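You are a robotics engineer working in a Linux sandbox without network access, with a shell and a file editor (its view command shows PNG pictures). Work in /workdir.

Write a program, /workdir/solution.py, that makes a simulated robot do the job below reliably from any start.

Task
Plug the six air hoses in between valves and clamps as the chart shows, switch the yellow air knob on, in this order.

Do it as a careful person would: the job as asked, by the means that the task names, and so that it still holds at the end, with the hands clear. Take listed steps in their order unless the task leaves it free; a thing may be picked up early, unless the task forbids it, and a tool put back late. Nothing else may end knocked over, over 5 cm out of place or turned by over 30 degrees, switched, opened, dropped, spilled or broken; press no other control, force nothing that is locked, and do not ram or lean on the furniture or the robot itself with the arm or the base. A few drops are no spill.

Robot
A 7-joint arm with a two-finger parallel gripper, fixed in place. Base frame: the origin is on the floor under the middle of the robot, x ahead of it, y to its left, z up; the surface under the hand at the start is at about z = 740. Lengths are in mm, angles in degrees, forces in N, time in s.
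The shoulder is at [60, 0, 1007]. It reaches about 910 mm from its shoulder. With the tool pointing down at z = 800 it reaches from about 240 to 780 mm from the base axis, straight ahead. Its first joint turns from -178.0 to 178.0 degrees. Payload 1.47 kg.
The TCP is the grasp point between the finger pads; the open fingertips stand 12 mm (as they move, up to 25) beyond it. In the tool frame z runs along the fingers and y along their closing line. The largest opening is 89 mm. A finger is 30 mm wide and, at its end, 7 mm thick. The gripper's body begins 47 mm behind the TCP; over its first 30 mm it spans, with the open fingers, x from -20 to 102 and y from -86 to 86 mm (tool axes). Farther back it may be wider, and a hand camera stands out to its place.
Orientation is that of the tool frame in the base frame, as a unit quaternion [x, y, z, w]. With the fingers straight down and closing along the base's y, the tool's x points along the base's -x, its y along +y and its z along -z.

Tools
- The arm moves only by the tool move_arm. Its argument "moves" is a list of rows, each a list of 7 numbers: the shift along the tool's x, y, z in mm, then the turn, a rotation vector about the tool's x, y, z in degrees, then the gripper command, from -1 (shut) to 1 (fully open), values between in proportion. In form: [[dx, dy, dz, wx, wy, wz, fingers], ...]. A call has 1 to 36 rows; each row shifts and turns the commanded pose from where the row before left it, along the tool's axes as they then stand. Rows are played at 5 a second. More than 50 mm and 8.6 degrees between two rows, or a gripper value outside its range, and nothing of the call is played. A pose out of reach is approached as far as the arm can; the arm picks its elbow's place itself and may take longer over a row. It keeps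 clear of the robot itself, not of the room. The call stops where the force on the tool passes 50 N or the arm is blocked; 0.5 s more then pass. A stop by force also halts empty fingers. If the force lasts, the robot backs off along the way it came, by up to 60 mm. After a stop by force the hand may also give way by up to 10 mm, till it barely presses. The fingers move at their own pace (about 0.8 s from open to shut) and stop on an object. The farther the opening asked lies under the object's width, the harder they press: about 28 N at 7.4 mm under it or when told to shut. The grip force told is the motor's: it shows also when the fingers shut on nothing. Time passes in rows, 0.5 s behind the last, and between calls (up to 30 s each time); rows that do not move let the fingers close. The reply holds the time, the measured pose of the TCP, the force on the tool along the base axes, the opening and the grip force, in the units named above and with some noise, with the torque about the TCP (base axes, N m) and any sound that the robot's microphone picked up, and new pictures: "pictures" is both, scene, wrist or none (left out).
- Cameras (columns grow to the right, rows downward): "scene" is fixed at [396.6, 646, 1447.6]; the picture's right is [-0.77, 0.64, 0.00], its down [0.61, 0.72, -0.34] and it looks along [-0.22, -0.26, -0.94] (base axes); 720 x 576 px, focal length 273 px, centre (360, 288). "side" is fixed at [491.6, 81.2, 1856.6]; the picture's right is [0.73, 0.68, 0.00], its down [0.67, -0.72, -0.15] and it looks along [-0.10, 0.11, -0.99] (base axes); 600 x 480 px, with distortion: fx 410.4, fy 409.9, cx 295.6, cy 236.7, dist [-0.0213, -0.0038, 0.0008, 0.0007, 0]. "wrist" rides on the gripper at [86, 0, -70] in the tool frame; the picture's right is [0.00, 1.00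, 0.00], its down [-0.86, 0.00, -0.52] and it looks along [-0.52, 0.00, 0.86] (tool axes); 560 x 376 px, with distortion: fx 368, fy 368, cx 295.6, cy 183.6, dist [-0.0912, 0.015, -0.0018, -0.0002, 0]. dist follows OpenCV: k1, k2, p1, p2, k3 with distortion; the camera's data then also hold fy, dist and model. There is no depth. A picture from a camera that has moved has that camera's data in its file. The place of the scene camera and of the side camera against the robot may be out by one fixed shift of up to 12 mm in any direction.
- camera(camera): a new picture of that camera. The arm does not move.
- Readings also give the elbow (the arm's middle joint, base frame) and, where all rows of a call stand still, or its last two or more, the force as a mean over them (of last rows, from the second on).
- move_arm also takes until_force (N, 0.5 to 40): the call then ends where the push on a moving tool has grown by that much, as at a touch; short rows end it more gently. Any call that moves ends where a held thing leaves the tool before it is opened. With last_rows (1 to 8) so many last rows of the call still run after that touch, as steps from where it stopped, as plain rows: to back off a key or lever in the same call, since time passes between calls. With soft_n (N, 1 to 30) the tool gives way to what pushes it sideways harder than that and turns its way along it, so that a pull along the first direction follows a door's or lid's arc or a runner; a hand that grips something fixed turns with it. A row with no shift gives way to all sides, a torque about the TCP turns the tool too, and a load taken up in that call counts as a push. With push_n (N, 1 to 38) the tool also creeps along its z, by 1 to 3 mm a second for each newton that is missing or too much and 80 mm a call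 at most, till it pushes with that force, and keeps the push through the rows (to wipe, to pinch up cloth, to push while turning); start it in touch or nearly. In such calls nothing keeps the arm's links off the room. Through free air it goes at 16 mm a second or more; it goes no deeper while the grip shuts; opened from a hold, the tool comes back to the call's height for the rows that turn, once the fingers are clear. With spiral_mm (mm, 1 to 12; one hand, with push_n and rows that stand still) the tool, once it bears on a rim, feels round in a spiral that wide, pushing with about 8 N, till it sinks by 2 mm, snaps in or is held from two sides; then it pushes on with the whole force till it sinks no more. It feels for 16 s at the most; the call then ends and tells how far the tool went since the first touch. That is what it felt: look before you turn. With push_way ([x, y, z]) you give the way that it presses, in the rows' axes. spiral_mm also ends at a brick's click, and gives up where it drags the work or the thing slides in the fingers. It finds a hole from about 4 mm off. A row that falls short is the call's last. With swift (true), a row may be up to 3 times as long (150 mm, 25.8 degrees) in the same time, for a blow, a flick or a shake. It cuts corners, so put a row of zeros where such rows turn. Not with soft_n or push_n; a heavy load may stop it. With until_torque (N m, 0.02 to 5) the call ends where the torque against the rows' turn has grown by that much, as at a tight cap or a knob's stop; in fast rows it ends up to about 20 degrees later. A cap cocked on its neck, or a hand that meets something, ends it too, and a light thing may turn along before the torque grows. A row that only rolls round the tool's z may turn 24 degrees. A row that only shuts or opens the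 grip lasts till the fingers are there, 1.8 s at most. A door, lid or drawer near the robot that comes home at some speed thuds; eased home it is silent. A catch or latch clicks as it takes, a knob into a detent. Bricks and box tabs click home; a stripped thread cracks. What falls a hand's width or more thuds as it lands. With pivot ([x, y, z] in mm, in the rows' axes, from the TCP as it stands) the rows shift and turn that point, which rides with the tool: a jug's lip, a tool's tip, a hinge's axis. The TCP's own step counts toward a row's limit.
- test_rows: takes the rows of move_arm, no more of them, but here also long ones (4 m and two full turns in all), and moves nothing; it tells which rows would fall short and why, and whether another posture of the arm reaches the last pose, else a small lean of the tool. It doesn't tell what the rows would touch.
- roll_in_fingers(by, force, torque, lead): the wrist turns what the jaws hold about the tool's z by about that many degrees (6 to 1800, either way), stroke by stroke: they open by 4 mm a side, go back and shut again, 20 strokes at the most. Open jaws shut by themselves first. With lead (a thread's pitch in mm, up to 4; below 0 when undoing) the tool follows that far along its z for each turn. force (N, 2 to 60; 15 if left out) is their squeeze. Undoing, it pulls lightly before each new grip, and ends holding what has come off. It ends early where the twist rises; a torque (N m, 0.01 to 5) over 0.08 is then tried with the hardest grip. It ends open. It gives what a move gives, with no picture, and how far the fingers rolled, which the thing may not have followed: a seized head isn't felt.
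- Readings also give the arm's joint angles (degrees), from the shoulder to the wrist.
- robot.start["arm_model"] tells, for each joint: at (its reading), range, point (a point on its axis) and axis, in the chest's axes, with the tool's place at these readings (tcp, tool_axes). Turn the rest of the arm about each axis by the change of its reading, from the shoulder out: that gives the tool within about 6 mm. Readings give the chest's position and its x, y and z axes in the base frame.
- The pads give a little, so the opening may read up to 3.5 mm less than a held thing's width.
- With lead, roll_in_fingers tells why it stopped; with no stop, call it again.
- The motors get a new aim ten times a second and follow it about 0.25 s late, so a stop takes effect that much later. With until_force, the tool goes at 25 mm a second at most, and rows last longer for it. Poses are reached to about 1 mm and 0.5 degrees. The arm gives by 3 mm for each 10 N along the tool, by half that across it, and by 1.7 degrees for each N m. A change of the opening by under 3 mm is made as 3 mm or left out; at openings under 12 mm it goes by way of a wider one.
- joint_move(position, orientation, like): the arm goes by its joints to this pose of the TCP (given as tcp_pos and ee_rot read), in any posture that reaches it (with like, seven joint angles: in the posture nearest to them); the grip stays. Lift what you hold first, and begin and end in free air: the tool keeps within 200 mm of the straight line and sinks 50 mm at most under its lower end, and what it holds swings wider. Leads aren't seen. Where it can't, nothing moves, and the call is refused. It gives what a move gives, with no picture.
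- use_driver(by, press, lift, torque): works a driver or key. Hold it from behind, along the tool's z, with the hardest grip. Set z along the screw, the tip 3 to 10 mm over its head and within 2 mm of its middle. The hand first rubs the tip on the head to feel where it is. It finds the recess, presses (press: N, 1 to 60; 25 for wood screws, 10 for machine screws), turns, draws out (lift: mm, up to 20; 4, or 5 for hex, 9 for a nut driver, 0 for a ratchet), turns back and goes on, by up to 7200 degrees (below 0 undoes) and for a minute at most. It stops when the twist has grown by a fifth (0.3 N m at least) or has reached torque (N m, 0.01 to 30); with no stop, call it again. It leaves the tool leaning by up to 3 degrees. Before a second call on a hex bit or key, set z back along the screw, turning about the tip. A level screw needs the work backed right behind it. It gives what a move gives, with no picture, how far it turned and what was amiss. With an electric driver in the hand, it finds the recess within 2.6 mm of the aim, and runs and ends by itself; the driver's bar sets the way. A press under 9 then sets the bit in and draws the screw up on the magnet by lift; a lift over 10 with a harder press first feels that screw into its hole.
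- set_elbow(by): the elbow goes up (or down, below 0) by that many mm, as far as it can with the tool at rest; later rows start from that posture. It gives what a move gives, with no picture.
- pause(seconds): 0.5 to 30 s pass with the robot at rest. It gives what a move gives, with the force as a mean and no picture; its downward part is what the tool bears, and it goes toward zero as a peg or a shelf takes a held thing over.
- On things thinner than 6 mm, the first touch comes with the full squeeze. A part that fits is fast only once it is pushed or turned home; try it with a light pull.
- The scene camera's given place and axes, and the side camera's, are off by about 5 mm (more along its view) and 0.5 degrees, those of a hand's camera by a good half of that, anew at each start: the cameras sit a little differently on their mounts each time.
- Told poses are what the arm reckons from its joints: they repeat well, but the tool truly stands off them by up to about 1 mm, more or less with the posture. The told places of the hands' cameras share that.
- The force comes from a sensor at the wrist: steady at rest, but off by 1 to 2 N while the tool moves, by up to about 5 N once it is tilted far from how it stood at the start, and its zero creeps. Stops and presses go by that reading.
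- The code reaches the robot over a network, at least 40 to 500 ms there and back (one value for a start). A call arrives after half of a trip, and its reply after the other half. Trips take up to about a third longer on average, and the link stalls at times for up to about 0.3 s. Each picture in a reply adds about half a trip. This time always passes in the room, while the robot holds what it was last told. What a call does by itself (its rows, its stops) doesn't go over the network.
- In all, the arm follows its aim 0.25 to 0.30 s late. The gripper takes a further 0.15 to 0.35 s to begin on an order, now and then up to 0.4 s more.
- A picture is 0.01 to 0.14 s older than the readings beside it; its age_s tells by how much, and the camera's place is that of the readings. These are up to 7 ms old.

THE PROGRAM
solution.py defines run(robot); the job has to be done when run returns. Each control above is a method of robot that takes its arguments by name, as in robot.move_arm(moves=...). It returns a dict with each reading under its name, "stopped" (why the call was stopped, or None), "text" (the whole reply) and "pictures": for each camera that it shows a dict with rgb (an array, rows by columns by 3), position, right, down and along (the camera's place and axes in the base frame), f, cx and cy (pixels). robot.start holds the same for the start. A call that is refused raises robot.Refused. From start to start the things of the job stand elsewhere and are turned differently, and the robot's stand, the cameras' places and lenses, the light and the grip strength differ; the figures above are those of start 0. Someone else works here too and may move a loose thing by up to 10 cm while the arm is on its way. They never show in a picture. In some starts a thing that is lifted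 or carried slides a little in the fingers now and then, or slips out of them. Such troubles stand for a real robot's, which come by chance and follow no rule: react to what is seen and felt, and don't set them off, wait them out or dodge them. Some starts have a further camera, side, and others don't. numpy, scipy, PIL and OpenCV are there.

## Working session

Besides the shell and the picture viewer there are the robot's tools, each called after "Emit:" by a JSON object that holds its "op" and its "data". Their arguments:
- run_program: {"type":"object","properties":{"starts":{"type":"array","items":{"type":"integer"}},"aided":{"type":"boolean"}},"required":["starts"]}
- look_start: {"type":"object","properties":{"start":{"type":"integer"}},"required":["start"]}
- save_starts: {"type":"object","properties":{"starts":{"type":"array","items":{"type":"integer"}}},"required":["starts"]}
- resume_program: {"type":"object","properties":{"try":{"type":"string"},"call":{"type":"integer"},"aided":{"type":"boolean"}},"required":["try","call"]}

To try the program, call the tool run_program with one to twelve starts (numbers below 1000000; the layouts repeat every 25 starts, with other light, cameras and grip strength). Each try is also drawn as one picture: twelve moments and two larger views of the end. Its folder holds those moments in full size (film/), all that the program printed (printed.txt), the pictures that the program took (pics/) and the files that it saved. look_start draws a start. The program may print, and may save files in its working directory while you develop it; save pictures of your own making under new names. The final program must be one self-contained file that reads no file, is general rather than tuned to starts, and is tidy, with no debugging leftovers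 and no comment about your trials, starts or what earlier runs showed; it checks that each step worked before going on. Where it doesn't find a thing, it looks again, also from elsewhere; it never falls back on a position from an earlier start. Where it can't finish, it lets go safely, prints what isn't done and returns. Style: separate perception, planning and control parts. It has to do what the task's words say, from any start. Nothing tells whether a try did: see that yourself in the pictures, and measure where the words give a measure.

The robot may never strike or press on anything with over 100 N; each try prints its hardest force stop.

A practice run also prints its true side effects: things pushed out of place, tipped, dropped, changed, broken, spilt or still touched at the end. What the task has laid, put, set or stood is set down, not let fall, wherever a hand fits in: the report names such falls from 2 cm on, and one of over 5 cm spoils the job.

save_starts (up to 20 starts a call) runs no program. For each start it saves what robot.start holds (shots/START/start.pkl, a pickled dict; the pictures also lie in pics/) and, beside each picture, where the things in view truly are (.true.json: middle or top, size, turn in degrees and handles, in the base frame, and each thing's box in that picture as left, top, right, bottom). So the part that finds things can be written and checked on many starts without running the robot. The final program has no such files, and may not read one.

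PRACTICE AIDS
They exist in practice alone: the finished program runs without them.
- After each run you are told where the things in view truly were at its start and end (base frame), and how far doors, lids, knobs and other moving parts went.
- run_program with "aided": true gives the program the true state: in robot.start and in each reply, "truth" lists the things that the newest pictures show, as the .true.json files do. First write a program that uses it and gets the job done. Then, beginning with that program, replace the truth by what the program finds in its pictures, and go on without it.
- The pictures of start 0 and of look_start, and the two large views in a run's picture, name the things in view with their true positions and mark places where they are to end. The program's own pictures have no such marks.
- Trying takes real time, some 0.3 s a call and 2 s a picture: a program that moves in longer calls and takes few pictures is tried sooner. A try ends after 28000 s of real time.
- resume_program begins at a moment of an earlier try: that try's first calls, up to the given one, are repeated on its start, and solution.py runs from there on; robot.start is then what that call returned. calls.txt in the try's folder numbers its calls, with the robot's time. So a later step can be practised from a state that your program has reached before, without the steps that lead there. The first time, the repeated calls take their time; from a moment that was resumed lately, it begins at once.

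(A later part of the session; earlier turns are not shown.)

```bash
cd /workdir; cat src/d_postures.py src/e_plans.py
```

```text
# =================================================================================================
# Planning
# =================================================================================================

FURNITURE = [(BENCH_FRONT, 600, -1000, 1000, 0, BENCH_Z), (470, 900, -1000, 1000, 0, 2000),
             (-1500, 900, 820, 1200, 0, 2000)]


@lru_cache(maxsize=None)
def hand_points(gap, spacing):
    return box_points(finger_boxes(gap) + body_boxes(gap), spacing)


def densified(poses, step=60.0, spin=15.0):
    """The poses with so many between them that no step is longer or turns farther."""
    dense = [poses[0]]
    for a, b in zip(poses, poses[1:]):
        count = int(np.ceil(max(distance(a.p, b.p) / step, np.linalg.norm(a.turn_to(b)) / spin)))
        dense += [a.towards(b, k / count) for k in range(1, count + 1)]
    return dense


class Room:
    """What the arm has to keep clear of."""

    def __init__(self, panel, cameras):
        self.panel, self.cameras = panel, np.array(cameras)
        self.hoses = {}

    def place(self, u, v, z):
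        return self.panel.to_world(np.array([u, v, z], float))

    def way(self, angle, tilt=90.0):
        """A direction that leans from straight down towards an angle in the panel's frame."""
        return (np.sin(np.radians(tilt)) * self.panel.R @ heading(angle)
                - np.cos(np.radians(tilt)) * UP)

    def furniture_distance(self, points):
        local = self.panel.to_local(points)
        u, v, z = np.moveaxis(local, -1, 0)
        chart = np.maximum.reduce([0.95 * (185 + 0.3 * (z - BENCH_Z) - u), z - 1040,
                                   -220 - v, v - 420])
        cameras = distance(points[..., None, :], self.cameras).min(axis=-1) - 50
        return np.minimum.reduce([box_distance(local, FURNITURE), chart, cameras])

    def solid_distance(self, points):
        gaps = self.furniture_distance(points)
        local = self.panel.to_local(points)
        low = local[..., 2] < 840
        gaps[low] = np.minimum(gaps[low], box_distance(local[low], PANEL_PARTS))
        return gaps

    def open_distance(self, points):
        """The distance from the furniture and from all space that the panel's hoses may take."""
        space = (-110, 180, -150, 150, 700, 990 if self.hoses else 830)
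        return np.minimum(self.furniture_distance(points),
                          box_distance(self.panel.to_local(points), [space]))

    def arm_clearance(self, q):
        """How far the links keep from the room, and the hand from the robot itself."""
        origins, axes = link_frames(q)
        upper = segment_points(origins[..., 0, :], origins[..., 3, :], 4)
        crook = origins[..., 3, :] + axes[..., 3, :, 0] * LINK_A[4]
        fore = segment_points(crook, origins[..., 4, :], 5)
        flange = origins[..., 6, :] - axes[..., 6, :, 2] * LINK_D[6]
        wrist = np.stack([origins[..., 4, :], flange], axis=-2)
        links = np.concatenate([upper[..., 1:, :], fore, wrist], axis=-2)
        corners = np.array([[0, 0, 0], [0, 0, -80], [0, 0, -150], [80, 0, -82.0]])
        hand = origins[..., 6:, :] + corners @ np.swapaxes(axes[..., 6, :, :], -1, -2)
        column = np.broadcast_to(segment_points(SHOULDER - 330 * UP, SHOULDER, 5),
                                 upper.shape[:-2] + (5, 3))
        trunk = np.concatenate([column, upper], axis=-2)
        outer = np.concatenate([hand, wrist], axis=-2)
        return np.minimum.reduce([
            self.furniture_distance(links).min(axis=-1) - 70,
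            distance(outer[..., None, :], trunk[..., None, :, :]).min(axis=(-1, -2)) - 140,
            distance(hand[..., None, :], fore[..., None, :, :]).min(axis=(-1, -2)) - 95])

    def in_open_air(self, q):
        """Whether arm and hand, and what hangs from it, are well clear of everything."""
        origins, axes = link_frames(q)
        outline = hand_points(FULL_GAP, 200) @ np.swapaxes(axes[..., 6, :, :], -1, -2)
        return ((self.open_distance(origins[..., 6:, :] + outline).min(axis=-1) > 10)
                & (self.arm_clearance(q) > 0))


def posture_cost(q):
    """Low for a posture with the elbow up and the joints away from their limits."""
    elbow = link_frames(q)[0][..., 3, 2]
    return 2 * np.maximum(25 - joint_margin(q), 0) + 0.3 * np.maximum(SHOULDER[2] + 150 - elbow, 0)


def travel(q, other):
    return np.abs(q - other).max(axis=-1) + 0.3 * np.abs(q - other).sum(axis=-1)


def best_posture(room, poses, near):
    """The posture for the first pose from which the arm follows all: (cost, first, last) or None."""
    if not all(len(inverse_kinematics(pose)) for pose in poses[:0:-1]):
        return None
    q = inverse_kinematics(poses[0])
    q = q[room.arm_clearance(q) > 0] if len(q) else q
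    if not len(q):
        return None
    effort = 0.15 * travel(q, near)
    order = np.argsort(effort + posture_cost(q))[:120]
    chosen = order[::max(len(order) // 30, 1)]
    trail, kept = track(q[chosen], densified(poses))
    kept &= (room.arm_clearance(trail) > 0).all(axis=0)
    jerk = np.abs(np.diff(trail, axis=0, prepend=trail[:1])).max(axis=(0, 2))
    cost = effort[chosen] + posture_cost(trail).max(axis=0) + np.maximum(jerk - 20, 0)
    best = np.where(kept & (jerk < 50), cost, np.inf).argmin()
    return (cost[best], trail[0, best], trail[-1, best]) if kept[best] and jerk[best] < 50 else None


def plan_route(room, start, goal, floor=0.0):
    """Postures that lead through open air to the goal, with the TCP above a floor; or None."""
    def passable(a, b):
        path = segment_points(a, b, 24)[..., 1:-1, :]
        high = link_frames(path)[0][..., 6, 2] > floor
        return (room.in_open_air(path) & high).all(axis=-1)

    if passable(start, goal):
        return [goal]
    chance = np.random.default_rng(0)
    for spread in (15, 30, 60):
        vias = (start + chance.uniform(0.2, 0.8, (80, 1)) * (goal - start)
                + chance.normal(0, spread, (80, 7)))
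        vias = vias[(joint_margin(vias) > 5) & room.in_open_air(vias)]
        for via in sorted(vias, key=lambda q: travel(start, q) + travel(q, goal))[:25]:
            if passable(start, via) and passable(via, goal):
                return [via, goal]
    return None


def looking_pose(target, way, reach, down):
    """The tool's pose with its camera looking this way at a target; down is the picture's."""
    way = unit(way)
    right = unit(np.cross(down, way))
    R = np.column_stack([right, np.cross(way, right), way]) @ LENS_AXES
    return Pose(target - reach * way - R @ LENS_PLACE, Rotation.from_matrix(R).as_matrix())


def best_viewpoint(room, poses, near):
    """The easiest of some (penalty, pose) that lies in open air: (pose, posture) or None."""
    options = []
    for penalty, pose in poses:
        found = best_posture(room, [pose], near)
        if found and room.in_open_air(found[1]):
            options.append((penalty + found[0], pose, found[1]))
    return min(options, key=lambda option: option[0])[1:] if options else None


def grip_for(slant, depth):
    """A plug as it lies in the fingers, slanting towards the camera's side.

    One corner of the fingertips reaches past the plug's axis by the depth; the other stays behind
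    the collar's face, so that it clears the port.
    """
    s, c = np.sin(np.radians(slant)), np.cos(np.radians(slant))
    axis, under = np.array([s, 0, c]), np.array([-c, 0, s])
    corner = np.array([-15.0, 0, fingertip_z(PLUG_WIDTH)])
    return Plug(corner - depth * under - (6.0 - 30 * s) * axis, axis)


def holding_pose(grip, plug, forward):
    """The tool's pose that has a plug in this grip, with the fingers leaning forward past it."""
    def axes(axis, beyond):
        beyond = unit(beyond - (beyond @ axis) * axis)
        return np.column_stack([axis, beyond, np.cross(axis, beyond)])

    R = axes(plug.axis, forward) @ axes(grip.axis, np.array([-1.0, 0, 0])).T
    return Pose(plug.centre - R @ grip.centre, R)


def plug_beads(plug):
    """Balls that fill a plug, as rows of x, y, z and radius."""
    return np.column_stack([plug.at(np.array([-19.0, -12, -4, 4, 12, 20])), [5, 7, 7, 8, 4, 3]])


def hose_beads(line):
    points = along_line(line, np.arange(0, len(line) - 0.9, 0.5))
    return np.column_stack([points, np.full(len(points), HOSE_RADIUS)])


def finger_room(pose, opening, beads):
    """How far the open fingers keep from the beads on their way down to a pose."""
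    points = np.stack([pose.raised(height).to_local(beads[:, :3]) for height in (0, 6)])
    return (box_distance(points, finger_boxes(opening)) - beads[:, 3]).min()


def tangle_cost(hose):
    """How badly a hose may catch on others when it is lifted by its first plug.

    It comes free best when it lies on top nearest to its bend, and the crossed leg trails.
    """
    if not hose.crossed:
        return 0.0
    middle = len(hose.line) // 2
    above = min(hose.crossed, key=lambda crossing: abs(crossing[0] - middle))[1]
    if all(clearly > 0 for _, clearly in hose.crossed):
        return 5.0
    held_leg = np.mean([place for place, _ in hose.crossed]) < middle
    return 20.0 + 200.0 * (above < 0) + 100.0 * held_leg


def pinch_pose(spot, towards, lean, bench):
    """Fingers round a spot, just over the bench, leaning this way with the camera on top."""
    s, c = np.sin(np.radians(lean)), np.cos(np.radians(lean))
    x, z = c * towards + s * UP, s * towards - c * UP
    height = spot[2] - bench - 1
    inward = min(15.0, height / (2 * s + 1e-6))
    held = [inward - 15, 0, fingertip_z(PLUG_WIDTH) - (height - inward * s) / c]
    R = np.column_stack([x, np.cross(z, x), z])
    return Pose(spot - R @ held, R)


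def pinch_options(room, hose, beads):
    """Ways to take a hose by its first plug or leg: (cost, pose, opening, width held)."""
    plug, bench = hose.plugs[0], room.panel.p[2] + BENCH_Z
    spots = [(0.0, plug.at(-8), plug.axis, PLUG_WIDTH)]
    spots += [(25.0 + k, hose.line[k], unit(hose.line[k - 1] - hose.line[k + 1]), 2 * HOSE_RADIUS)
              for k in (3, 5, 7, 10, 13, 17)]
    options = []
    for (cost, spot, along, width), skew, sense, lean in itertools.product(
            spots, (0, -20, 20, -35, 35), (1, -1), (0, 20, 35)):
        pose = pinch_pose(spot, turn(UP, skew) @ along * sense, lean, bench)
        opening = width + 11 + 0.45 * abs(skew)
        if (lean or not skew) and finger_room(pose, opening, beads) > 1:
            options.append((cost + 0.6 * abs(skew) + 0.2 * lean, pose, opening, width))
    return sorted(options, key=lambda option: option[0])
```

```bash
cd /workdir; cat src/f_control.py src/g_job.py; cat dev/x1.py dev/tap.py dev/logs.py dev/grid.py dev/mk.sh
```

```text
# =================================================================================================
# Control
# =================================================================================================


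class Setback(Exception):
    """A step did not work."""


class Arm:
    """Moves the hand, keeps the latest readings and takes the wrist camera's pictures."""

    def __init__(self, robot):
        self.robot = robot
        self.mount, self.white = np.zeros(6), np.ones(3)
        self.note(robot.start)
        self.opening = self.gap

    def note(self, reply):
        self.reply = reply
        self.pose = Pose(np.array(reply["tcp_pos"], float),
                         Rotation.from_quat(reply["ee_rot"]).as_matrix())
        self.joints = np.array(reply["joint angles"], float)
        self.force = np.array(reply["contact_force"], float)
        self.gap = float(reply["finger_gap"])

    def rows(self, poses, step, spin):
        path = densified([self.pose] + poses, step, spin)
        grip = float(np.clip(2 * self.opening / FULL_GAP - 1, -1, 1))
        return [[*a.to_local(b.p).tolist(), *(a.turn_to(b) @ a.R).tolist(), grip]
                for a, b in zip(path, path[1:])] or [[0.0] * 6 + [grip]]

    def play(self, poses, step=40.0, spin=8.0, **options):
        """Move through poses; tell whether the arm was stopped on the way."""
        rows = self.rows(poses, step, spin)
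        for first in range(0, len(rows), 36):
            self.note(self.robot.move_arm(moves=rows[first:first + 36], **options))
            if self.reply["stopped"]:
                return True
        return False

    def go(self, *poses, step=40.0, spin=8.0, opening=None):
        """Move through poses, which nothing should hinder."""
        self.opening = self.opening if opening is None else opening
        if self.play(list(poses), step, spin):
            raise Setback(f"the arm was stopped: {self.reply['stopped']}")
        missed = np.linalg.norm(self.pose.turn_to(poses[-1]))
        if distance(self.pose.p, poses[-1].p) > 10 or missed > 4:
            raise Setback("the arm fell short")

    def feel(self, pose, force, step=2.0):
        """Move towards a pose till the tool meets a force; tell whether it did."""
        return self.play([pose], step, until_force=force)

    def set_fingers(self, opening):
        self.opening = opening
        self.play([])

    def swing(self, posture, splits=3):
        """Go to a posture by the joints, in parts where the whole is refused."""
        origins, axes = link_frames(posture)
        try:
            self.note(self.robot.joint_move(
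                position=origins[6].tolist(), like=posture.tolist(),
                orientation=Rotation.from_matrix(axes[6]).as_quat().tolist()))
        except self.robot.Refused as refusal:
            if not splits:
                raise Setback(f"a joint move was refused: {refusal}") from refusal
            self.swing((self.joints + posture) / 2, splits - 1)
            self.swing(posture, splits - 1)
        if self.reply["stopped"]:
            raise Setback(f"the arm was stopped: {self.reply['stopped']}")

    def travel_to(self, room, posture, floor=0.0):
        route = plan_route(room, self.joints, posture, floor)
        if route is None:
            raise Setback("no way through open air")
        for via in route:
            self.swing(via)

    def look(self):
        view = View(self.robot.camera(camera="wrist")["pictures"]["wrist"], self.pose, self.gap)
        view.correct(self.mount, self.white)
        return view


# =================================================================================================
# The job
# =================================================================================================


class Job:
    def __init__(self, robot):
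        self.arm = Arm(robot)
        self.overviews = {name: View(picture) for name, picture in robot.start["pictures"].items()}
        self.room = None

    def look_from(self, poses):
        """A picture from the easiest of some (penalty, pose), or None if none can be reached."""
        found = best_viewpoint(self.room, poses, self.arm.joints)
        if found is None:
            return None
        self.arm.travel_to(self.room, found[1])
        return self.arm.look()

    def look_down_at(self, u, v, z, reach, rolls):
        room = self.room
        return self.look_from([
            (tilt + 10 * k, looking_pose(room.place(u, v, z), room.way(0, tilt), reach,
                                         room.way(roll)))
            for k, roll in enumerate(rolls) for tilt in (0, 10, 20, 30)])

    def find_panel(self):
        """Find the panel, and learn from it how the wrist camera is set."""
        cameras = [view.eye.p for name, view in self.overviews.items() if name != "wrist"]
        guesses = sorted(map(guess_panel, self.overviews.values()), key=lambda guess: -guess[0])
        sweep = [panel_frame(*(500 * heading(angle)), angle) for angle in (0, 45, -45)]
        for guess in [frame for _, frame in guesses] + sweep:
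            room = self.room = Room(guess, cameras)
            views = [self.look_down_at(20, 0, 790, 380, (-60, 60, -120, 120))]
            if views[0] is None:
                continue
            guess = guess_panel(views[0])[1]
            if len(find_rings(views[0], guess)) < 6:
                continue
            room.panel = fit_panel(views, guess)[0]
            self.arm.white = plate_white(views[0], room.panel)
            for side in (1, -1):
                views.append(self.look_from([
                    (abs(angle - 90) / 3, looking_pose(room.place(10, 0, 790), room.way(
                        -side * angle, 25), 250, room.way(-side * angle)))
                    for angle in (45, 60, 75, 90)]))
            room.panel, self.arm.mount = fit_panel([view for view in views if view], room.panel)
            return
        raise Setback("the panel was not found")

    def find_chart(self):
        room = self.room
        for v, reach in ((130, 430), (40, 480), (220, 480), (130, 370)):
            view = self.look_from([
                (0, looking_pose(room.place(250, v, 880), room.way(0, tilt), reach, sense * UP))
                for sense in (1, -1) for tilt in (45, 55)])
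            if view and (chart := read_chart(view, room.panel)):
                return chart
        raise Setback("the chart could not be read")

    def survey_bench(self, colour, expected):
        """Look for the hoses of a colour beside the panel; returns them and all plugs seen."""
        def tint(side):
            area = level_grid(self.room.panel, np.arange(-200.0, 150, 3),
                              side * np.arange(210.0, 480, 3), LYING_Z)
            return sum(view.sample(view.maps[colour], area).sum()
                       for view in self.overviews.values())

        likely, best = max((1, -1), key=tint), ([], [])
        for side, u, v in [(likely, 0, 295), (likely, -130, 300), (likely, 130, 300),
                           (likely, 0, 420), (likely, 0, 190), (-likely, 0, 295)]:
            view = self.look_down_at(u, side * v, LYING_Z, 430, -side * np.array([90, 70, 110]))
            found = find_hoses(view, colour, self.room.panel) if view else best
            best = max(best, found, key=lambda seen: len(seen[0]))
            if len(best[0]) >= expected:
                break
        return best

    def settle_on_bench(self, pose):
        """Lower the open fingers round something till they almost touch the bench."""
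        arm = self.arm
        arm.go(pose.raised(14))
        arm.feel(pose.raised(-4), 3)
        height = arm.pose.p[2] - pose.p[2]
        if height > 2.5:
            arm.go(pose.raised(40))
            raise Setback("the fingers came down on something")
        arm.go(pose.raised(height + 1.2))

def things(r):
    return [(t['name'].replace(' hose','').replace('air',''),np.round(t['centre']).astype(int).tolist()) for t in r.get('truth',[])]
def run(robot):
    job = Job(robot); arm = job.arm; job.find_panel(); room = job.room
    NOTES.append((room.panel.p, room.panel.R, arm.mount, arm.white))
    for colour in ('red', 'blue'):
        hoses, plugs = job.survey_bench(colour, 3)
        beads = np.vstack([hose_beads(h.line) for h in hoses] + [plug_beads(p) for p in plugs])
        ends = [e for h in hoses if h.crossed for e in (h, h.reversed())]
        if not ends: continue
        hose = min(ends, key=tangle_cost); side = np.sign(room.panel.to_local(hose.line[0])[1])
        done = False
        for cost, pose, opening, width in pinch_options(room, hose, beads):
            for inward in (0, 60, 120):
                top = pose.shifted(330 * UP + room.way(90) * side * 60 - inward * unit(pose.p * [1, 1, 0]))
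                f = best_posture(room, [pose.raised(100), pose, pose.raised(40), top], arm.joints)
                if f: break
            if not f: continue
            print(colour, 'tangle', tangle_cost(hose), 'cost', cost, 'width', width, 'inward', inward)
            arm.travel_to(room, f[1]); arm.go(pose.raised(40), opening=opening); job.settle_on_bench(pose)
            arm.set_fingers(0 if width > 10 else 2); print('gap', arm.gap)
            a = pose.raised(40); arm.go(a, step=20)
            for k in (.33, .66, 1):
                arm.play([a.towards(top, k)], 20, pictures='scene')
            robot.camera(camera='wrist')
            down = pose.shifted(room.way(90) * side * 60 - inward * unit(pose.p * [1, 1, 0]))
            arm.play([top.towards(down, .5)], 20, pictures='scene')
            arm.go(down.raised(10), step=20); arm.feel(down.raised(-2), 3); arm.set_fingers(30); arm.go(down.raised(120))
            job.look_down_at(0, side * 320, 748, 430, -side * np.array([90, 70, 110]))
            break
        else: print(colour, 'no pinch')

# ---- dev only ----
import pickle, time
class Tap:
    def __init__(s, robot):
        s._r = robot; s.start = robot.start; s.Refused = robot.Refused; s.log = [('start', {}, robot.start)]; s.t0 = time.time()
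    def __getattr__(s, name):
        f = getattr(s._r, name)
        def call(**kw):
            try: r = f(**kw)
            except s.Refused as e:
                s.log.append((name, kw, {'refused': str(e)})); print('REFUSED', name, str(e)[:200]); raise
            s.log.append((name, kw, r)); return r
        return call
_run = run
def run(robot):
    global TAP
    TAP = t = Tap(robot)
    try: _run(t)
    finally:
        last = [r for _, _, r in t.log if 'time_s' in r][-1]
        print('real %.0f cpu %.0f robot %.0f calls %d' % (time.time() - t.t0, time.process_time(), last['time_s'], len(t.log)), time.strftime('%H:%M:%S'))
        pickle.dump((t.log, NOTES), open('log.pkl', 'wb'))
NOTES = []
from lib import *
import pickle, glob
def read(run):
    return pickle.load(open(f'/workdir/runs/{run}/log.pkl','rb'))
def views_of(log, mount=np.zeros(6), white=np.ones(3)):
    out=[]; last=None
    for i,(name,kw,r) in enumerate(log):
        if 'tcp_pos' in r: last=r
        if i and 'wrist' in r.get('pictures',{}):
            v=View(r['pictures']['wrist'],Pose(np.array(last['tcp_pos']),Rotation.from_quat(last['ee_rot']).as_matrix()),last['finger_gap']); v.correct(mount,white); v.call=i; out.append(v)
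    return out
def surveys():
    for d in sorted(glob.glob('/workdir/runs/00[89]_*')):
        run=d.split('/')[-1]; log,notes=read(run); p,R,mount,white=notes[0]
        vs=views_of(log,mount,white); 
        yield run.split('start')[1], Pose(p,R), vs, ({'blue':vs[3:5],'red':vs[6:8]} if len(vs)==8 else {'blue':vs[3:4],'red':vs[5:6]})
def sheet(ims,cols,name='a'):
    h=max(i.shape[0] for i in ims); w=max(i.shape[1] for i in ims); M=np.zeros((h*-(-len(ims)//cols),w*cols,3),np.uint8)
    for k,i in enumerate(ims): M[k//cols*h:k//cols*h+i.shape[0],k%cols*w:k%cols*w+i.shape[1]]=np.clip(i,0,255)
    cv2.imwrite(f'/workdir/tmp/{name}.png',M[...,::-1])
def label(im,t):
    im=np.ascontiguousarray(np.clip(im,0,255).astype(np.uint8)); cv2.putText(im,str(t),(3,16),0,0.55,(255,255,0),2); return im
import sys,cv2,numpy as np
# grid.py out cols scale files...
out,cols,sc=sys.argv[1],int(sys.argv[2]),float(sys.argv[3]); ims=[]
for f in sys.argv[4:]:
    im=cv2.imread(f); im=cv2.resize(im,None,fx=sc,fy=sc,interpolation=cv2.INTER_CUBIC if sc>1 else cv2.INTER_AREA)
    cv2.putText(im,f.split('/')[-1][:-4],(3,14),0,0.5,(0,255,255),1); ims.append(im)
h=max(i.shape[0] for i in ims); w=max(i.shape[1] for i in ims)
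rows=-(-len(ims)//cols); M=np.zeros((h*rows,w*cols,3),np.uint8)
for k,i in enumerate(ims): M[k//cols*h:k//cols*h+i.shape[0],k%cols*w:k%cols*w+i.shape[1]]=i
cv2.imwrite('/workdir/tmp/'+out+'.png',M)
#!/bin/bash
# mk.sh extra...  -> solution.py from the parts in src plus extras from dev
cd /workdir/dev; cat ../src/[a-g]_*.py > lib.py; cat lib.py "$@" > /workdir/solution.py; python3 -m py_compile /workdir/solution.py
```

```bash
cd /workdir; ls runs/010_start15 runs/010_start15/pics runs/010_start15/film; cat runs/010_start*/printed.txt; cat dev/fake.py dev/t2.py; cat dev/e4.py; cat dev/ex.py
```

```text
runs/010_start15:
calls.txt
film
film.png
log.pkl
pics
printed.txt
solution.py

runs/010_start15/film:
00_0s.png
01_11s.png
02_22s.png
03_26s.png
04_29s.png
05_38s.png
06_48s.png
07_60s.png
08_64s.png
09_66s.png
10_74s.png
11_80s.png

runs/010_start15/pics:
000_scene.json
000_scene.png
000_side.json
000_side.png
000_wrist.json
000_wrist.png
002_wrist.json
002_wrist.png
004_wrist.json
004_wrist.png
007_wrist.json
007_wrist.png
010_wrist.json
010_wrist.png
020_scene.json
020_scene.png
021_scene.json
021_scene.png
022_scene.json
022_scene.png
023_wrist.json
023_wrist.png
024_scene.json
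024_scene.png
032_wrist.json
032_wrist.png
034_wrist.json
034_wrist.png
037_wrist.json
037_wrist.png
047_scene.json
047_scene.png
048_scene.json
048_scene.png
049_scene.json
049_scene.png
050_wrist.json
050_wrist.png
051_scene.json
051_scene.png
059_wrist.json
059_wrist.png
blue tangle 20.0 cost 0.0 width 14.4 inward 0
gap 15.5
real 119 cpu 3 robot 53 calls 29 19:58:44
red tangle 20.0 cost 0.0 width 14.4 inward 0
gap 15.1
blue tangle 20.0 cost 0.0 width 14.4 inward 0
gap 14.8
real 188 cpu 4 robot 80 calls 49 19:59:56
red tangle 20.0 cost 0.0 width 14.4 inward 60
gap 15.2
blue tangle 20.0 cost 0.0 width 14.4 inward 120
gap 15.2
real 192 cpu 3 robot 88 calls 47 19:59:59
red tangle 20.0 cost 0.0 width 14.4 inward 120
gap 15.6
blue tangle 20.0 cost 0.0 width 14.4 inward 0
gap 15.2
real 196 cpu 3 robot 89 calls 47 20:00:04
"""A kinematic stand-in for the robot, to check planning code for errors."""
from lib import *
from mont import load
class Fake:
    class Refused(Exception): pass
    def __init__(s, n): s.start = load(n); s.q = np.array(s.start['joint angles']); s.t = 0
    def rep(s):
        o, a = link_frames(s.q); return dict(s.start, tcp_pos=o[6], ee_rot=Rotation.from_matrix(a[6]).as_quat(), time_s=s.t, **{'joint angles': s.q})
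    def joint_move(s, position, orientation, like): s.t += np.abs(s.q - like).max() / 50 + 1; s.q = np.array(like); return s.rep()
    def camera(s, camera): return s.start
import sys,time
from fake import *
exec(open('survey.py').read()); NOTES=[]
fit_panel=lambda v,p:(P,np.zeros(6))
_g=guess_panel
for s in map(int,sys.argv[1:]):
    r=Fake(s); P=_g(View(r.start['pictures']['side']))[1]; t=time.time(); print('==',s)
    try: run(r)
    except Setback as e: print('SETBACK',e)
    print('cpu',time.time()-t)
def run(robot):
    a = X(robot, (497, 283.7, 0), 45); a.grip = 2 * 34 / 88.7 - 1
    try:
        th = 25; R = lean_frame(45 - 90, th); G = np.array([-3., 0, 14]); at = lambda p: p - R @ G
        c = np.array([483., 467, 773]); g = c + 10 * UP
        a.go(at(g) - 70 * heading(-45) + 50 * UP, R, pictures='wrist'); a.rep()
        a.go(at(g) - 30 * heading(-45) + 15 * UP, R); a.rep()
        a.go(at(g), R, step=12, pictures='wrist'); a.rep(); print(a.plugs())
        a.fingers(-1, 'wrist'); a.rep(); print(a.plugs())
        a.go(at(g + 75 * UP), step=30); a.rep()
        R = lean_frame(45 - 60, th); a.go(at(a.W(75, 30, 860)), R, step=30, pictures='both'); a.rep(); print(a.plugs())
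        R = lean_frame(45 - 20, th); a.go(at(a.W(-32.4, 0, 845)), R, step=30, pictures='both'); a.rep(); print(a.plugs())
        a.go(at(a.W(-32.4, 0, 825)), R, step=10, pictures='wrist'); a.rep(); print(a.plugs())
        a.go(at(a.W(-32.4, 0, 795)), R, step=1.5, until_force=27); a.rep('push')
        a.go(a.mp + 5 * UP, step=3); a.rep('pull')
        a.gap(26); a.rep()
        a.go(a.p - 70 * heading(25) + 60 * UP, step=30, pictures='wrist'); a.rep(); print(a.plugs())
        R = lean_frame(45 - 30, 30); a.go(a.W(-170, 130, 960), R, pictures='both'); a.rep()
    finally:
        pickle.dump(a.log, open('log.pkl', 'wb'))
T0 = time.time()
class X(Arm):
    def __init__(s, robot, o, yaw):
        super().__init__(robot); s.o = np.array(o, float); s.yaw = yaw; s.log = []
    def W(s, u, v, z): return s.o + u * heading(s.yaw) + v * heading(s.yaw + 90) + z * UP
    def take(s, r):
        super().take(r)
        if hasattr(s, 'log'): s.log.append(r)
    def pick_posture(s, p, R, w=0.25):
        q = inverse(p, R); q = q[clear(q, s.o, s.yaw) > 0]
        m = np.minimum(np.minimum(q - LIMITS[:, 0], LIMITS[:, 1] - q).min(1), 45)
        return q[(m - w * np.linalg.norm(q - s.last['joint angles'], axis=1) + 0.1 * np.minimum(forward(q)[0][:, 3, 2] - 1000, 200)).argmax()]
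    def jump(s, p, R, q=None):
        q = s.pick_posture(p, R) if q is None else q
        r = s.robot.joint_move(position=[float(v) for v in p], orientation=[float(v) for v in Rot.from_matrix(R).as_quat()], like=[float(v) for v in q])
        s.take(r); s.p, s.R = np.array(p, float), R; s.rep('jump %s' % q.round()); return r
    def rep(s, tag=''):
        r = s.last
        extra = {k: v for k, v in r.items() if k not in ('text', 'time_s', 'tcp_pos', 'ee_rot', 'contact_force', 'moment', 'finger_gap', 'grasp_force', 'joint angles', 'elbow', 'chest position', 'chest axes', 'truth', 'pictures', 'arm_model', "joints allow a turn about the tool's z of") and v and not k.startswith('stopped in')}
        if r['stopped']: extra['stopped'] = r['stopped'][:70]
        print(tag, 'real %.0f' % (time.time() - T0), 't', r['time_s'], 'p', r['tcp_pos'], 'F', r['contact_force'], 'gap', r['finger_gap'], r['grasp_force'], 'q', np.round(r['joint angles']).astype(int).tolist(), 'err', (s.mp - s.p).round(1).tolist(), np.degrees(Rot.from_matrix(s.R.T @ s.mR).as_rotvec()).round(1).tolist(), extra)
    def gap(s, mm, pictures='none'): return s.fingers(2 * mm / 88.7 - 1, pictures)
    def snap(s, *cams):
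        for c in cams:
            r = s.robot.camera(camera=c); s.log.append(r)
        return r
    def plugs(s, r=None):
        r = r or s.last
        return [(t['name'][0], t['centre'], t['yaw'], t['tilt']) for t in r.get('truth', []) if 'plug' in t['name'] and t['centre'][2] > 750]
```

View /workdir/start0/pics/000_scene.png

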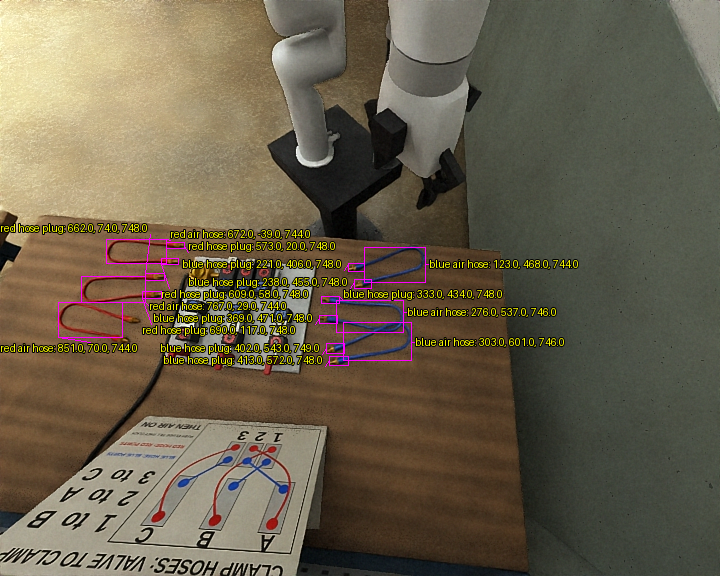

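```bash
cd /workdir/dev; R=../runs/010_start15/pics; python3 grid.py a 3 0.9 $R/010_wrist.png $R/023_wrist.png $R/032_wrist.png $R/037_wrist.png $R/050_wrist.png $R/059_wrist.png; python3 - <<'E'
import cv2,numpy as np
R='/workdir/runs/010_start15/pics/'
ims=[cv2.resize(cv2.imread(R+f'{k:03d}_scene.png')[100:460,:],None,fx=1,fy=1) for k in (20,21,22,24,47,48,49,51)]
cv2.imwrite('/workdir/tmp/b.png',np.vstack([np.hstack(ims[i:i+2]) for i in range(0,8,2)]))
E
```

```text
(no output)
```

View /workdir/tmp/a.png

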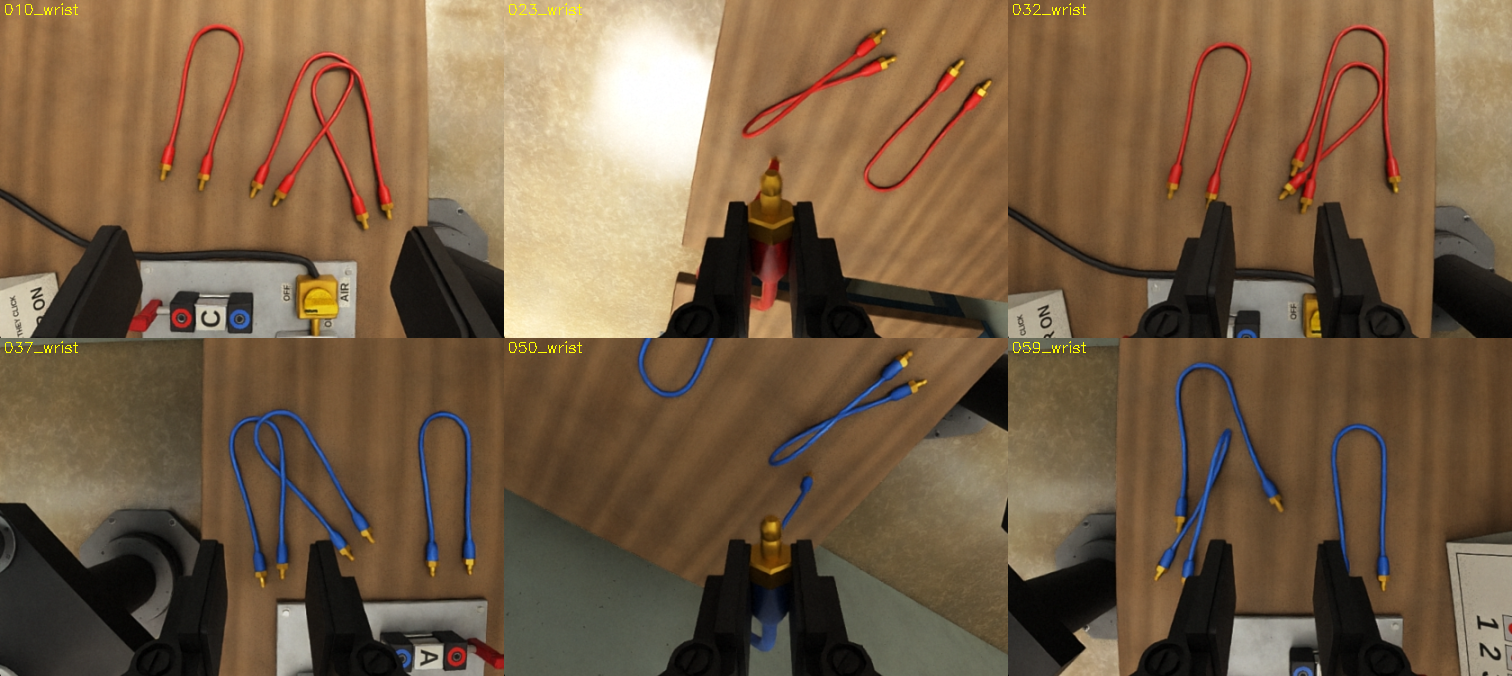

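View /workdir/tmp/b.png

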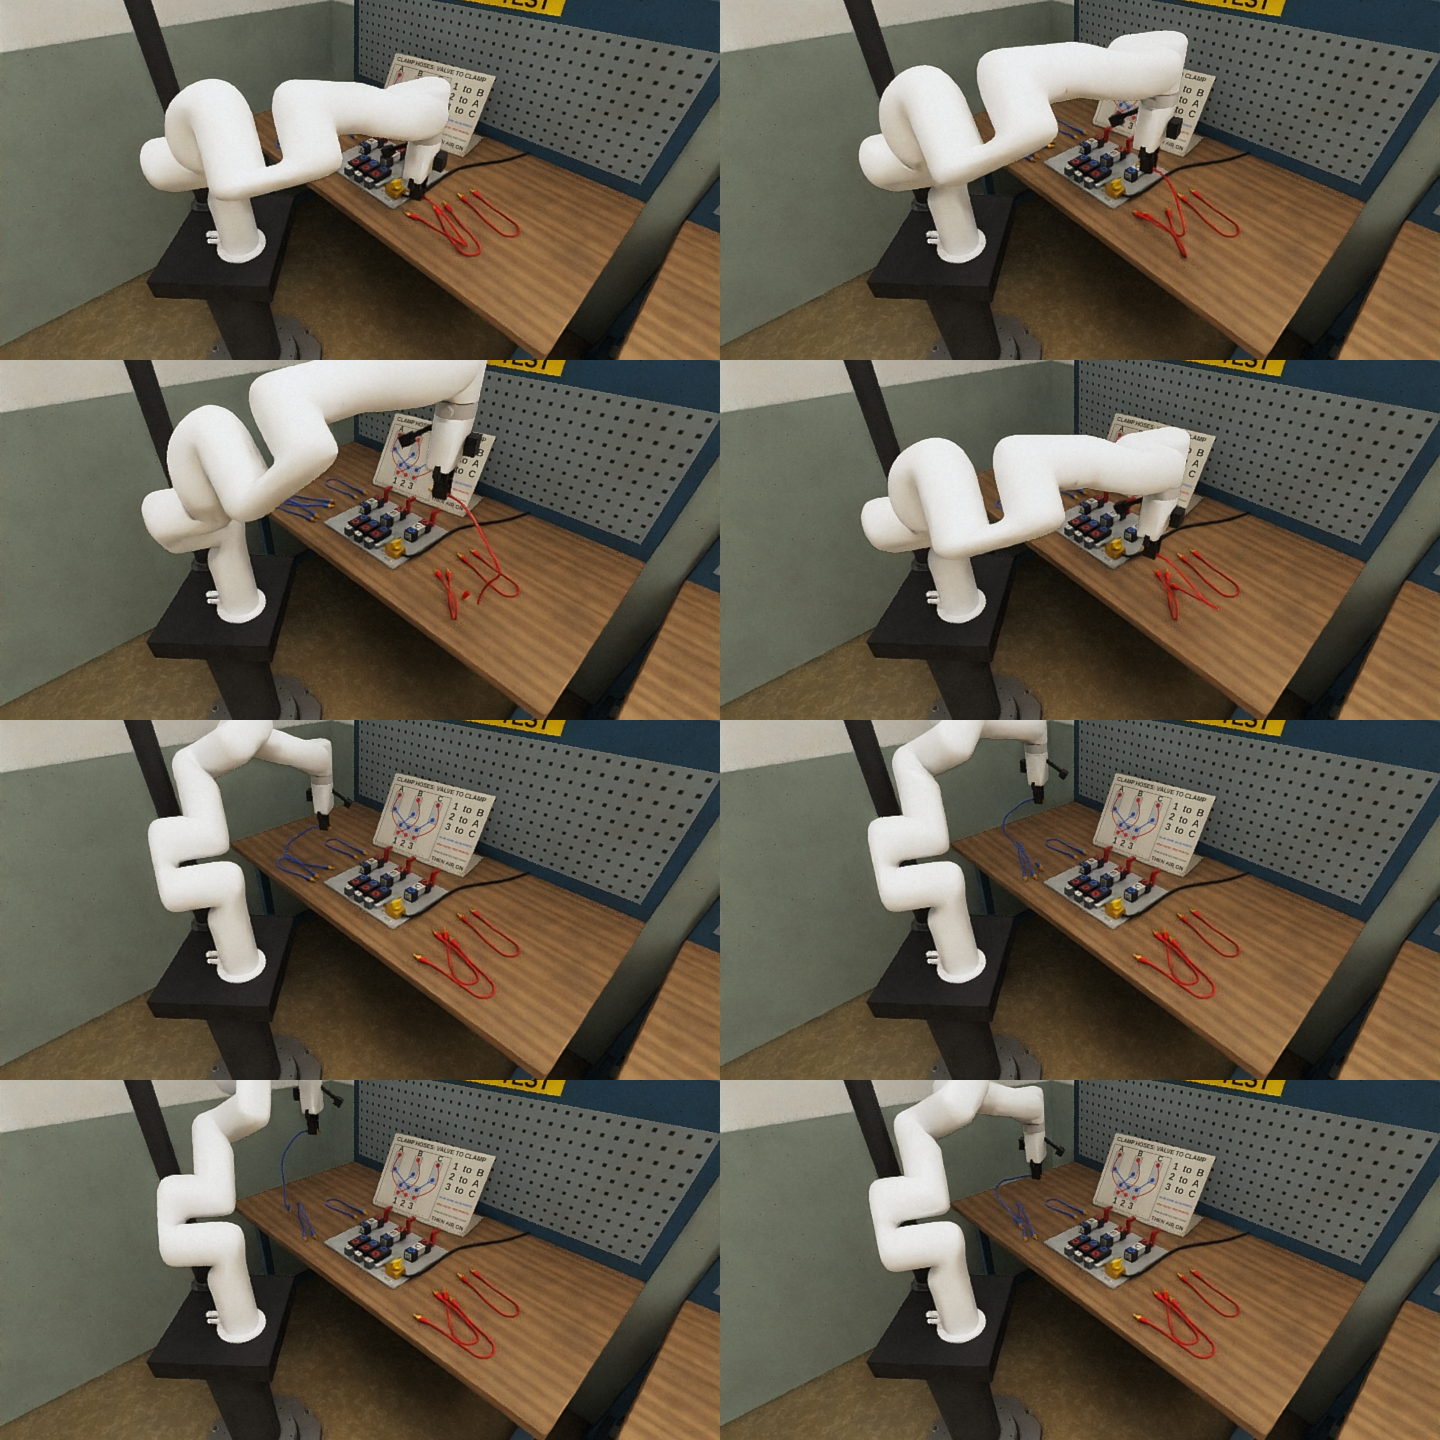

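```bash
cd /workdir/dev; F=""; for s in 21 31 13; do F="$F $(ls ../runs/010_start$s/pics/*wrist.png | tail -n +5 | tr '\n' ' ')"; done; echo $F | wc -w; python3 grid.py a 4 0.75 $F
```

```text
16
```

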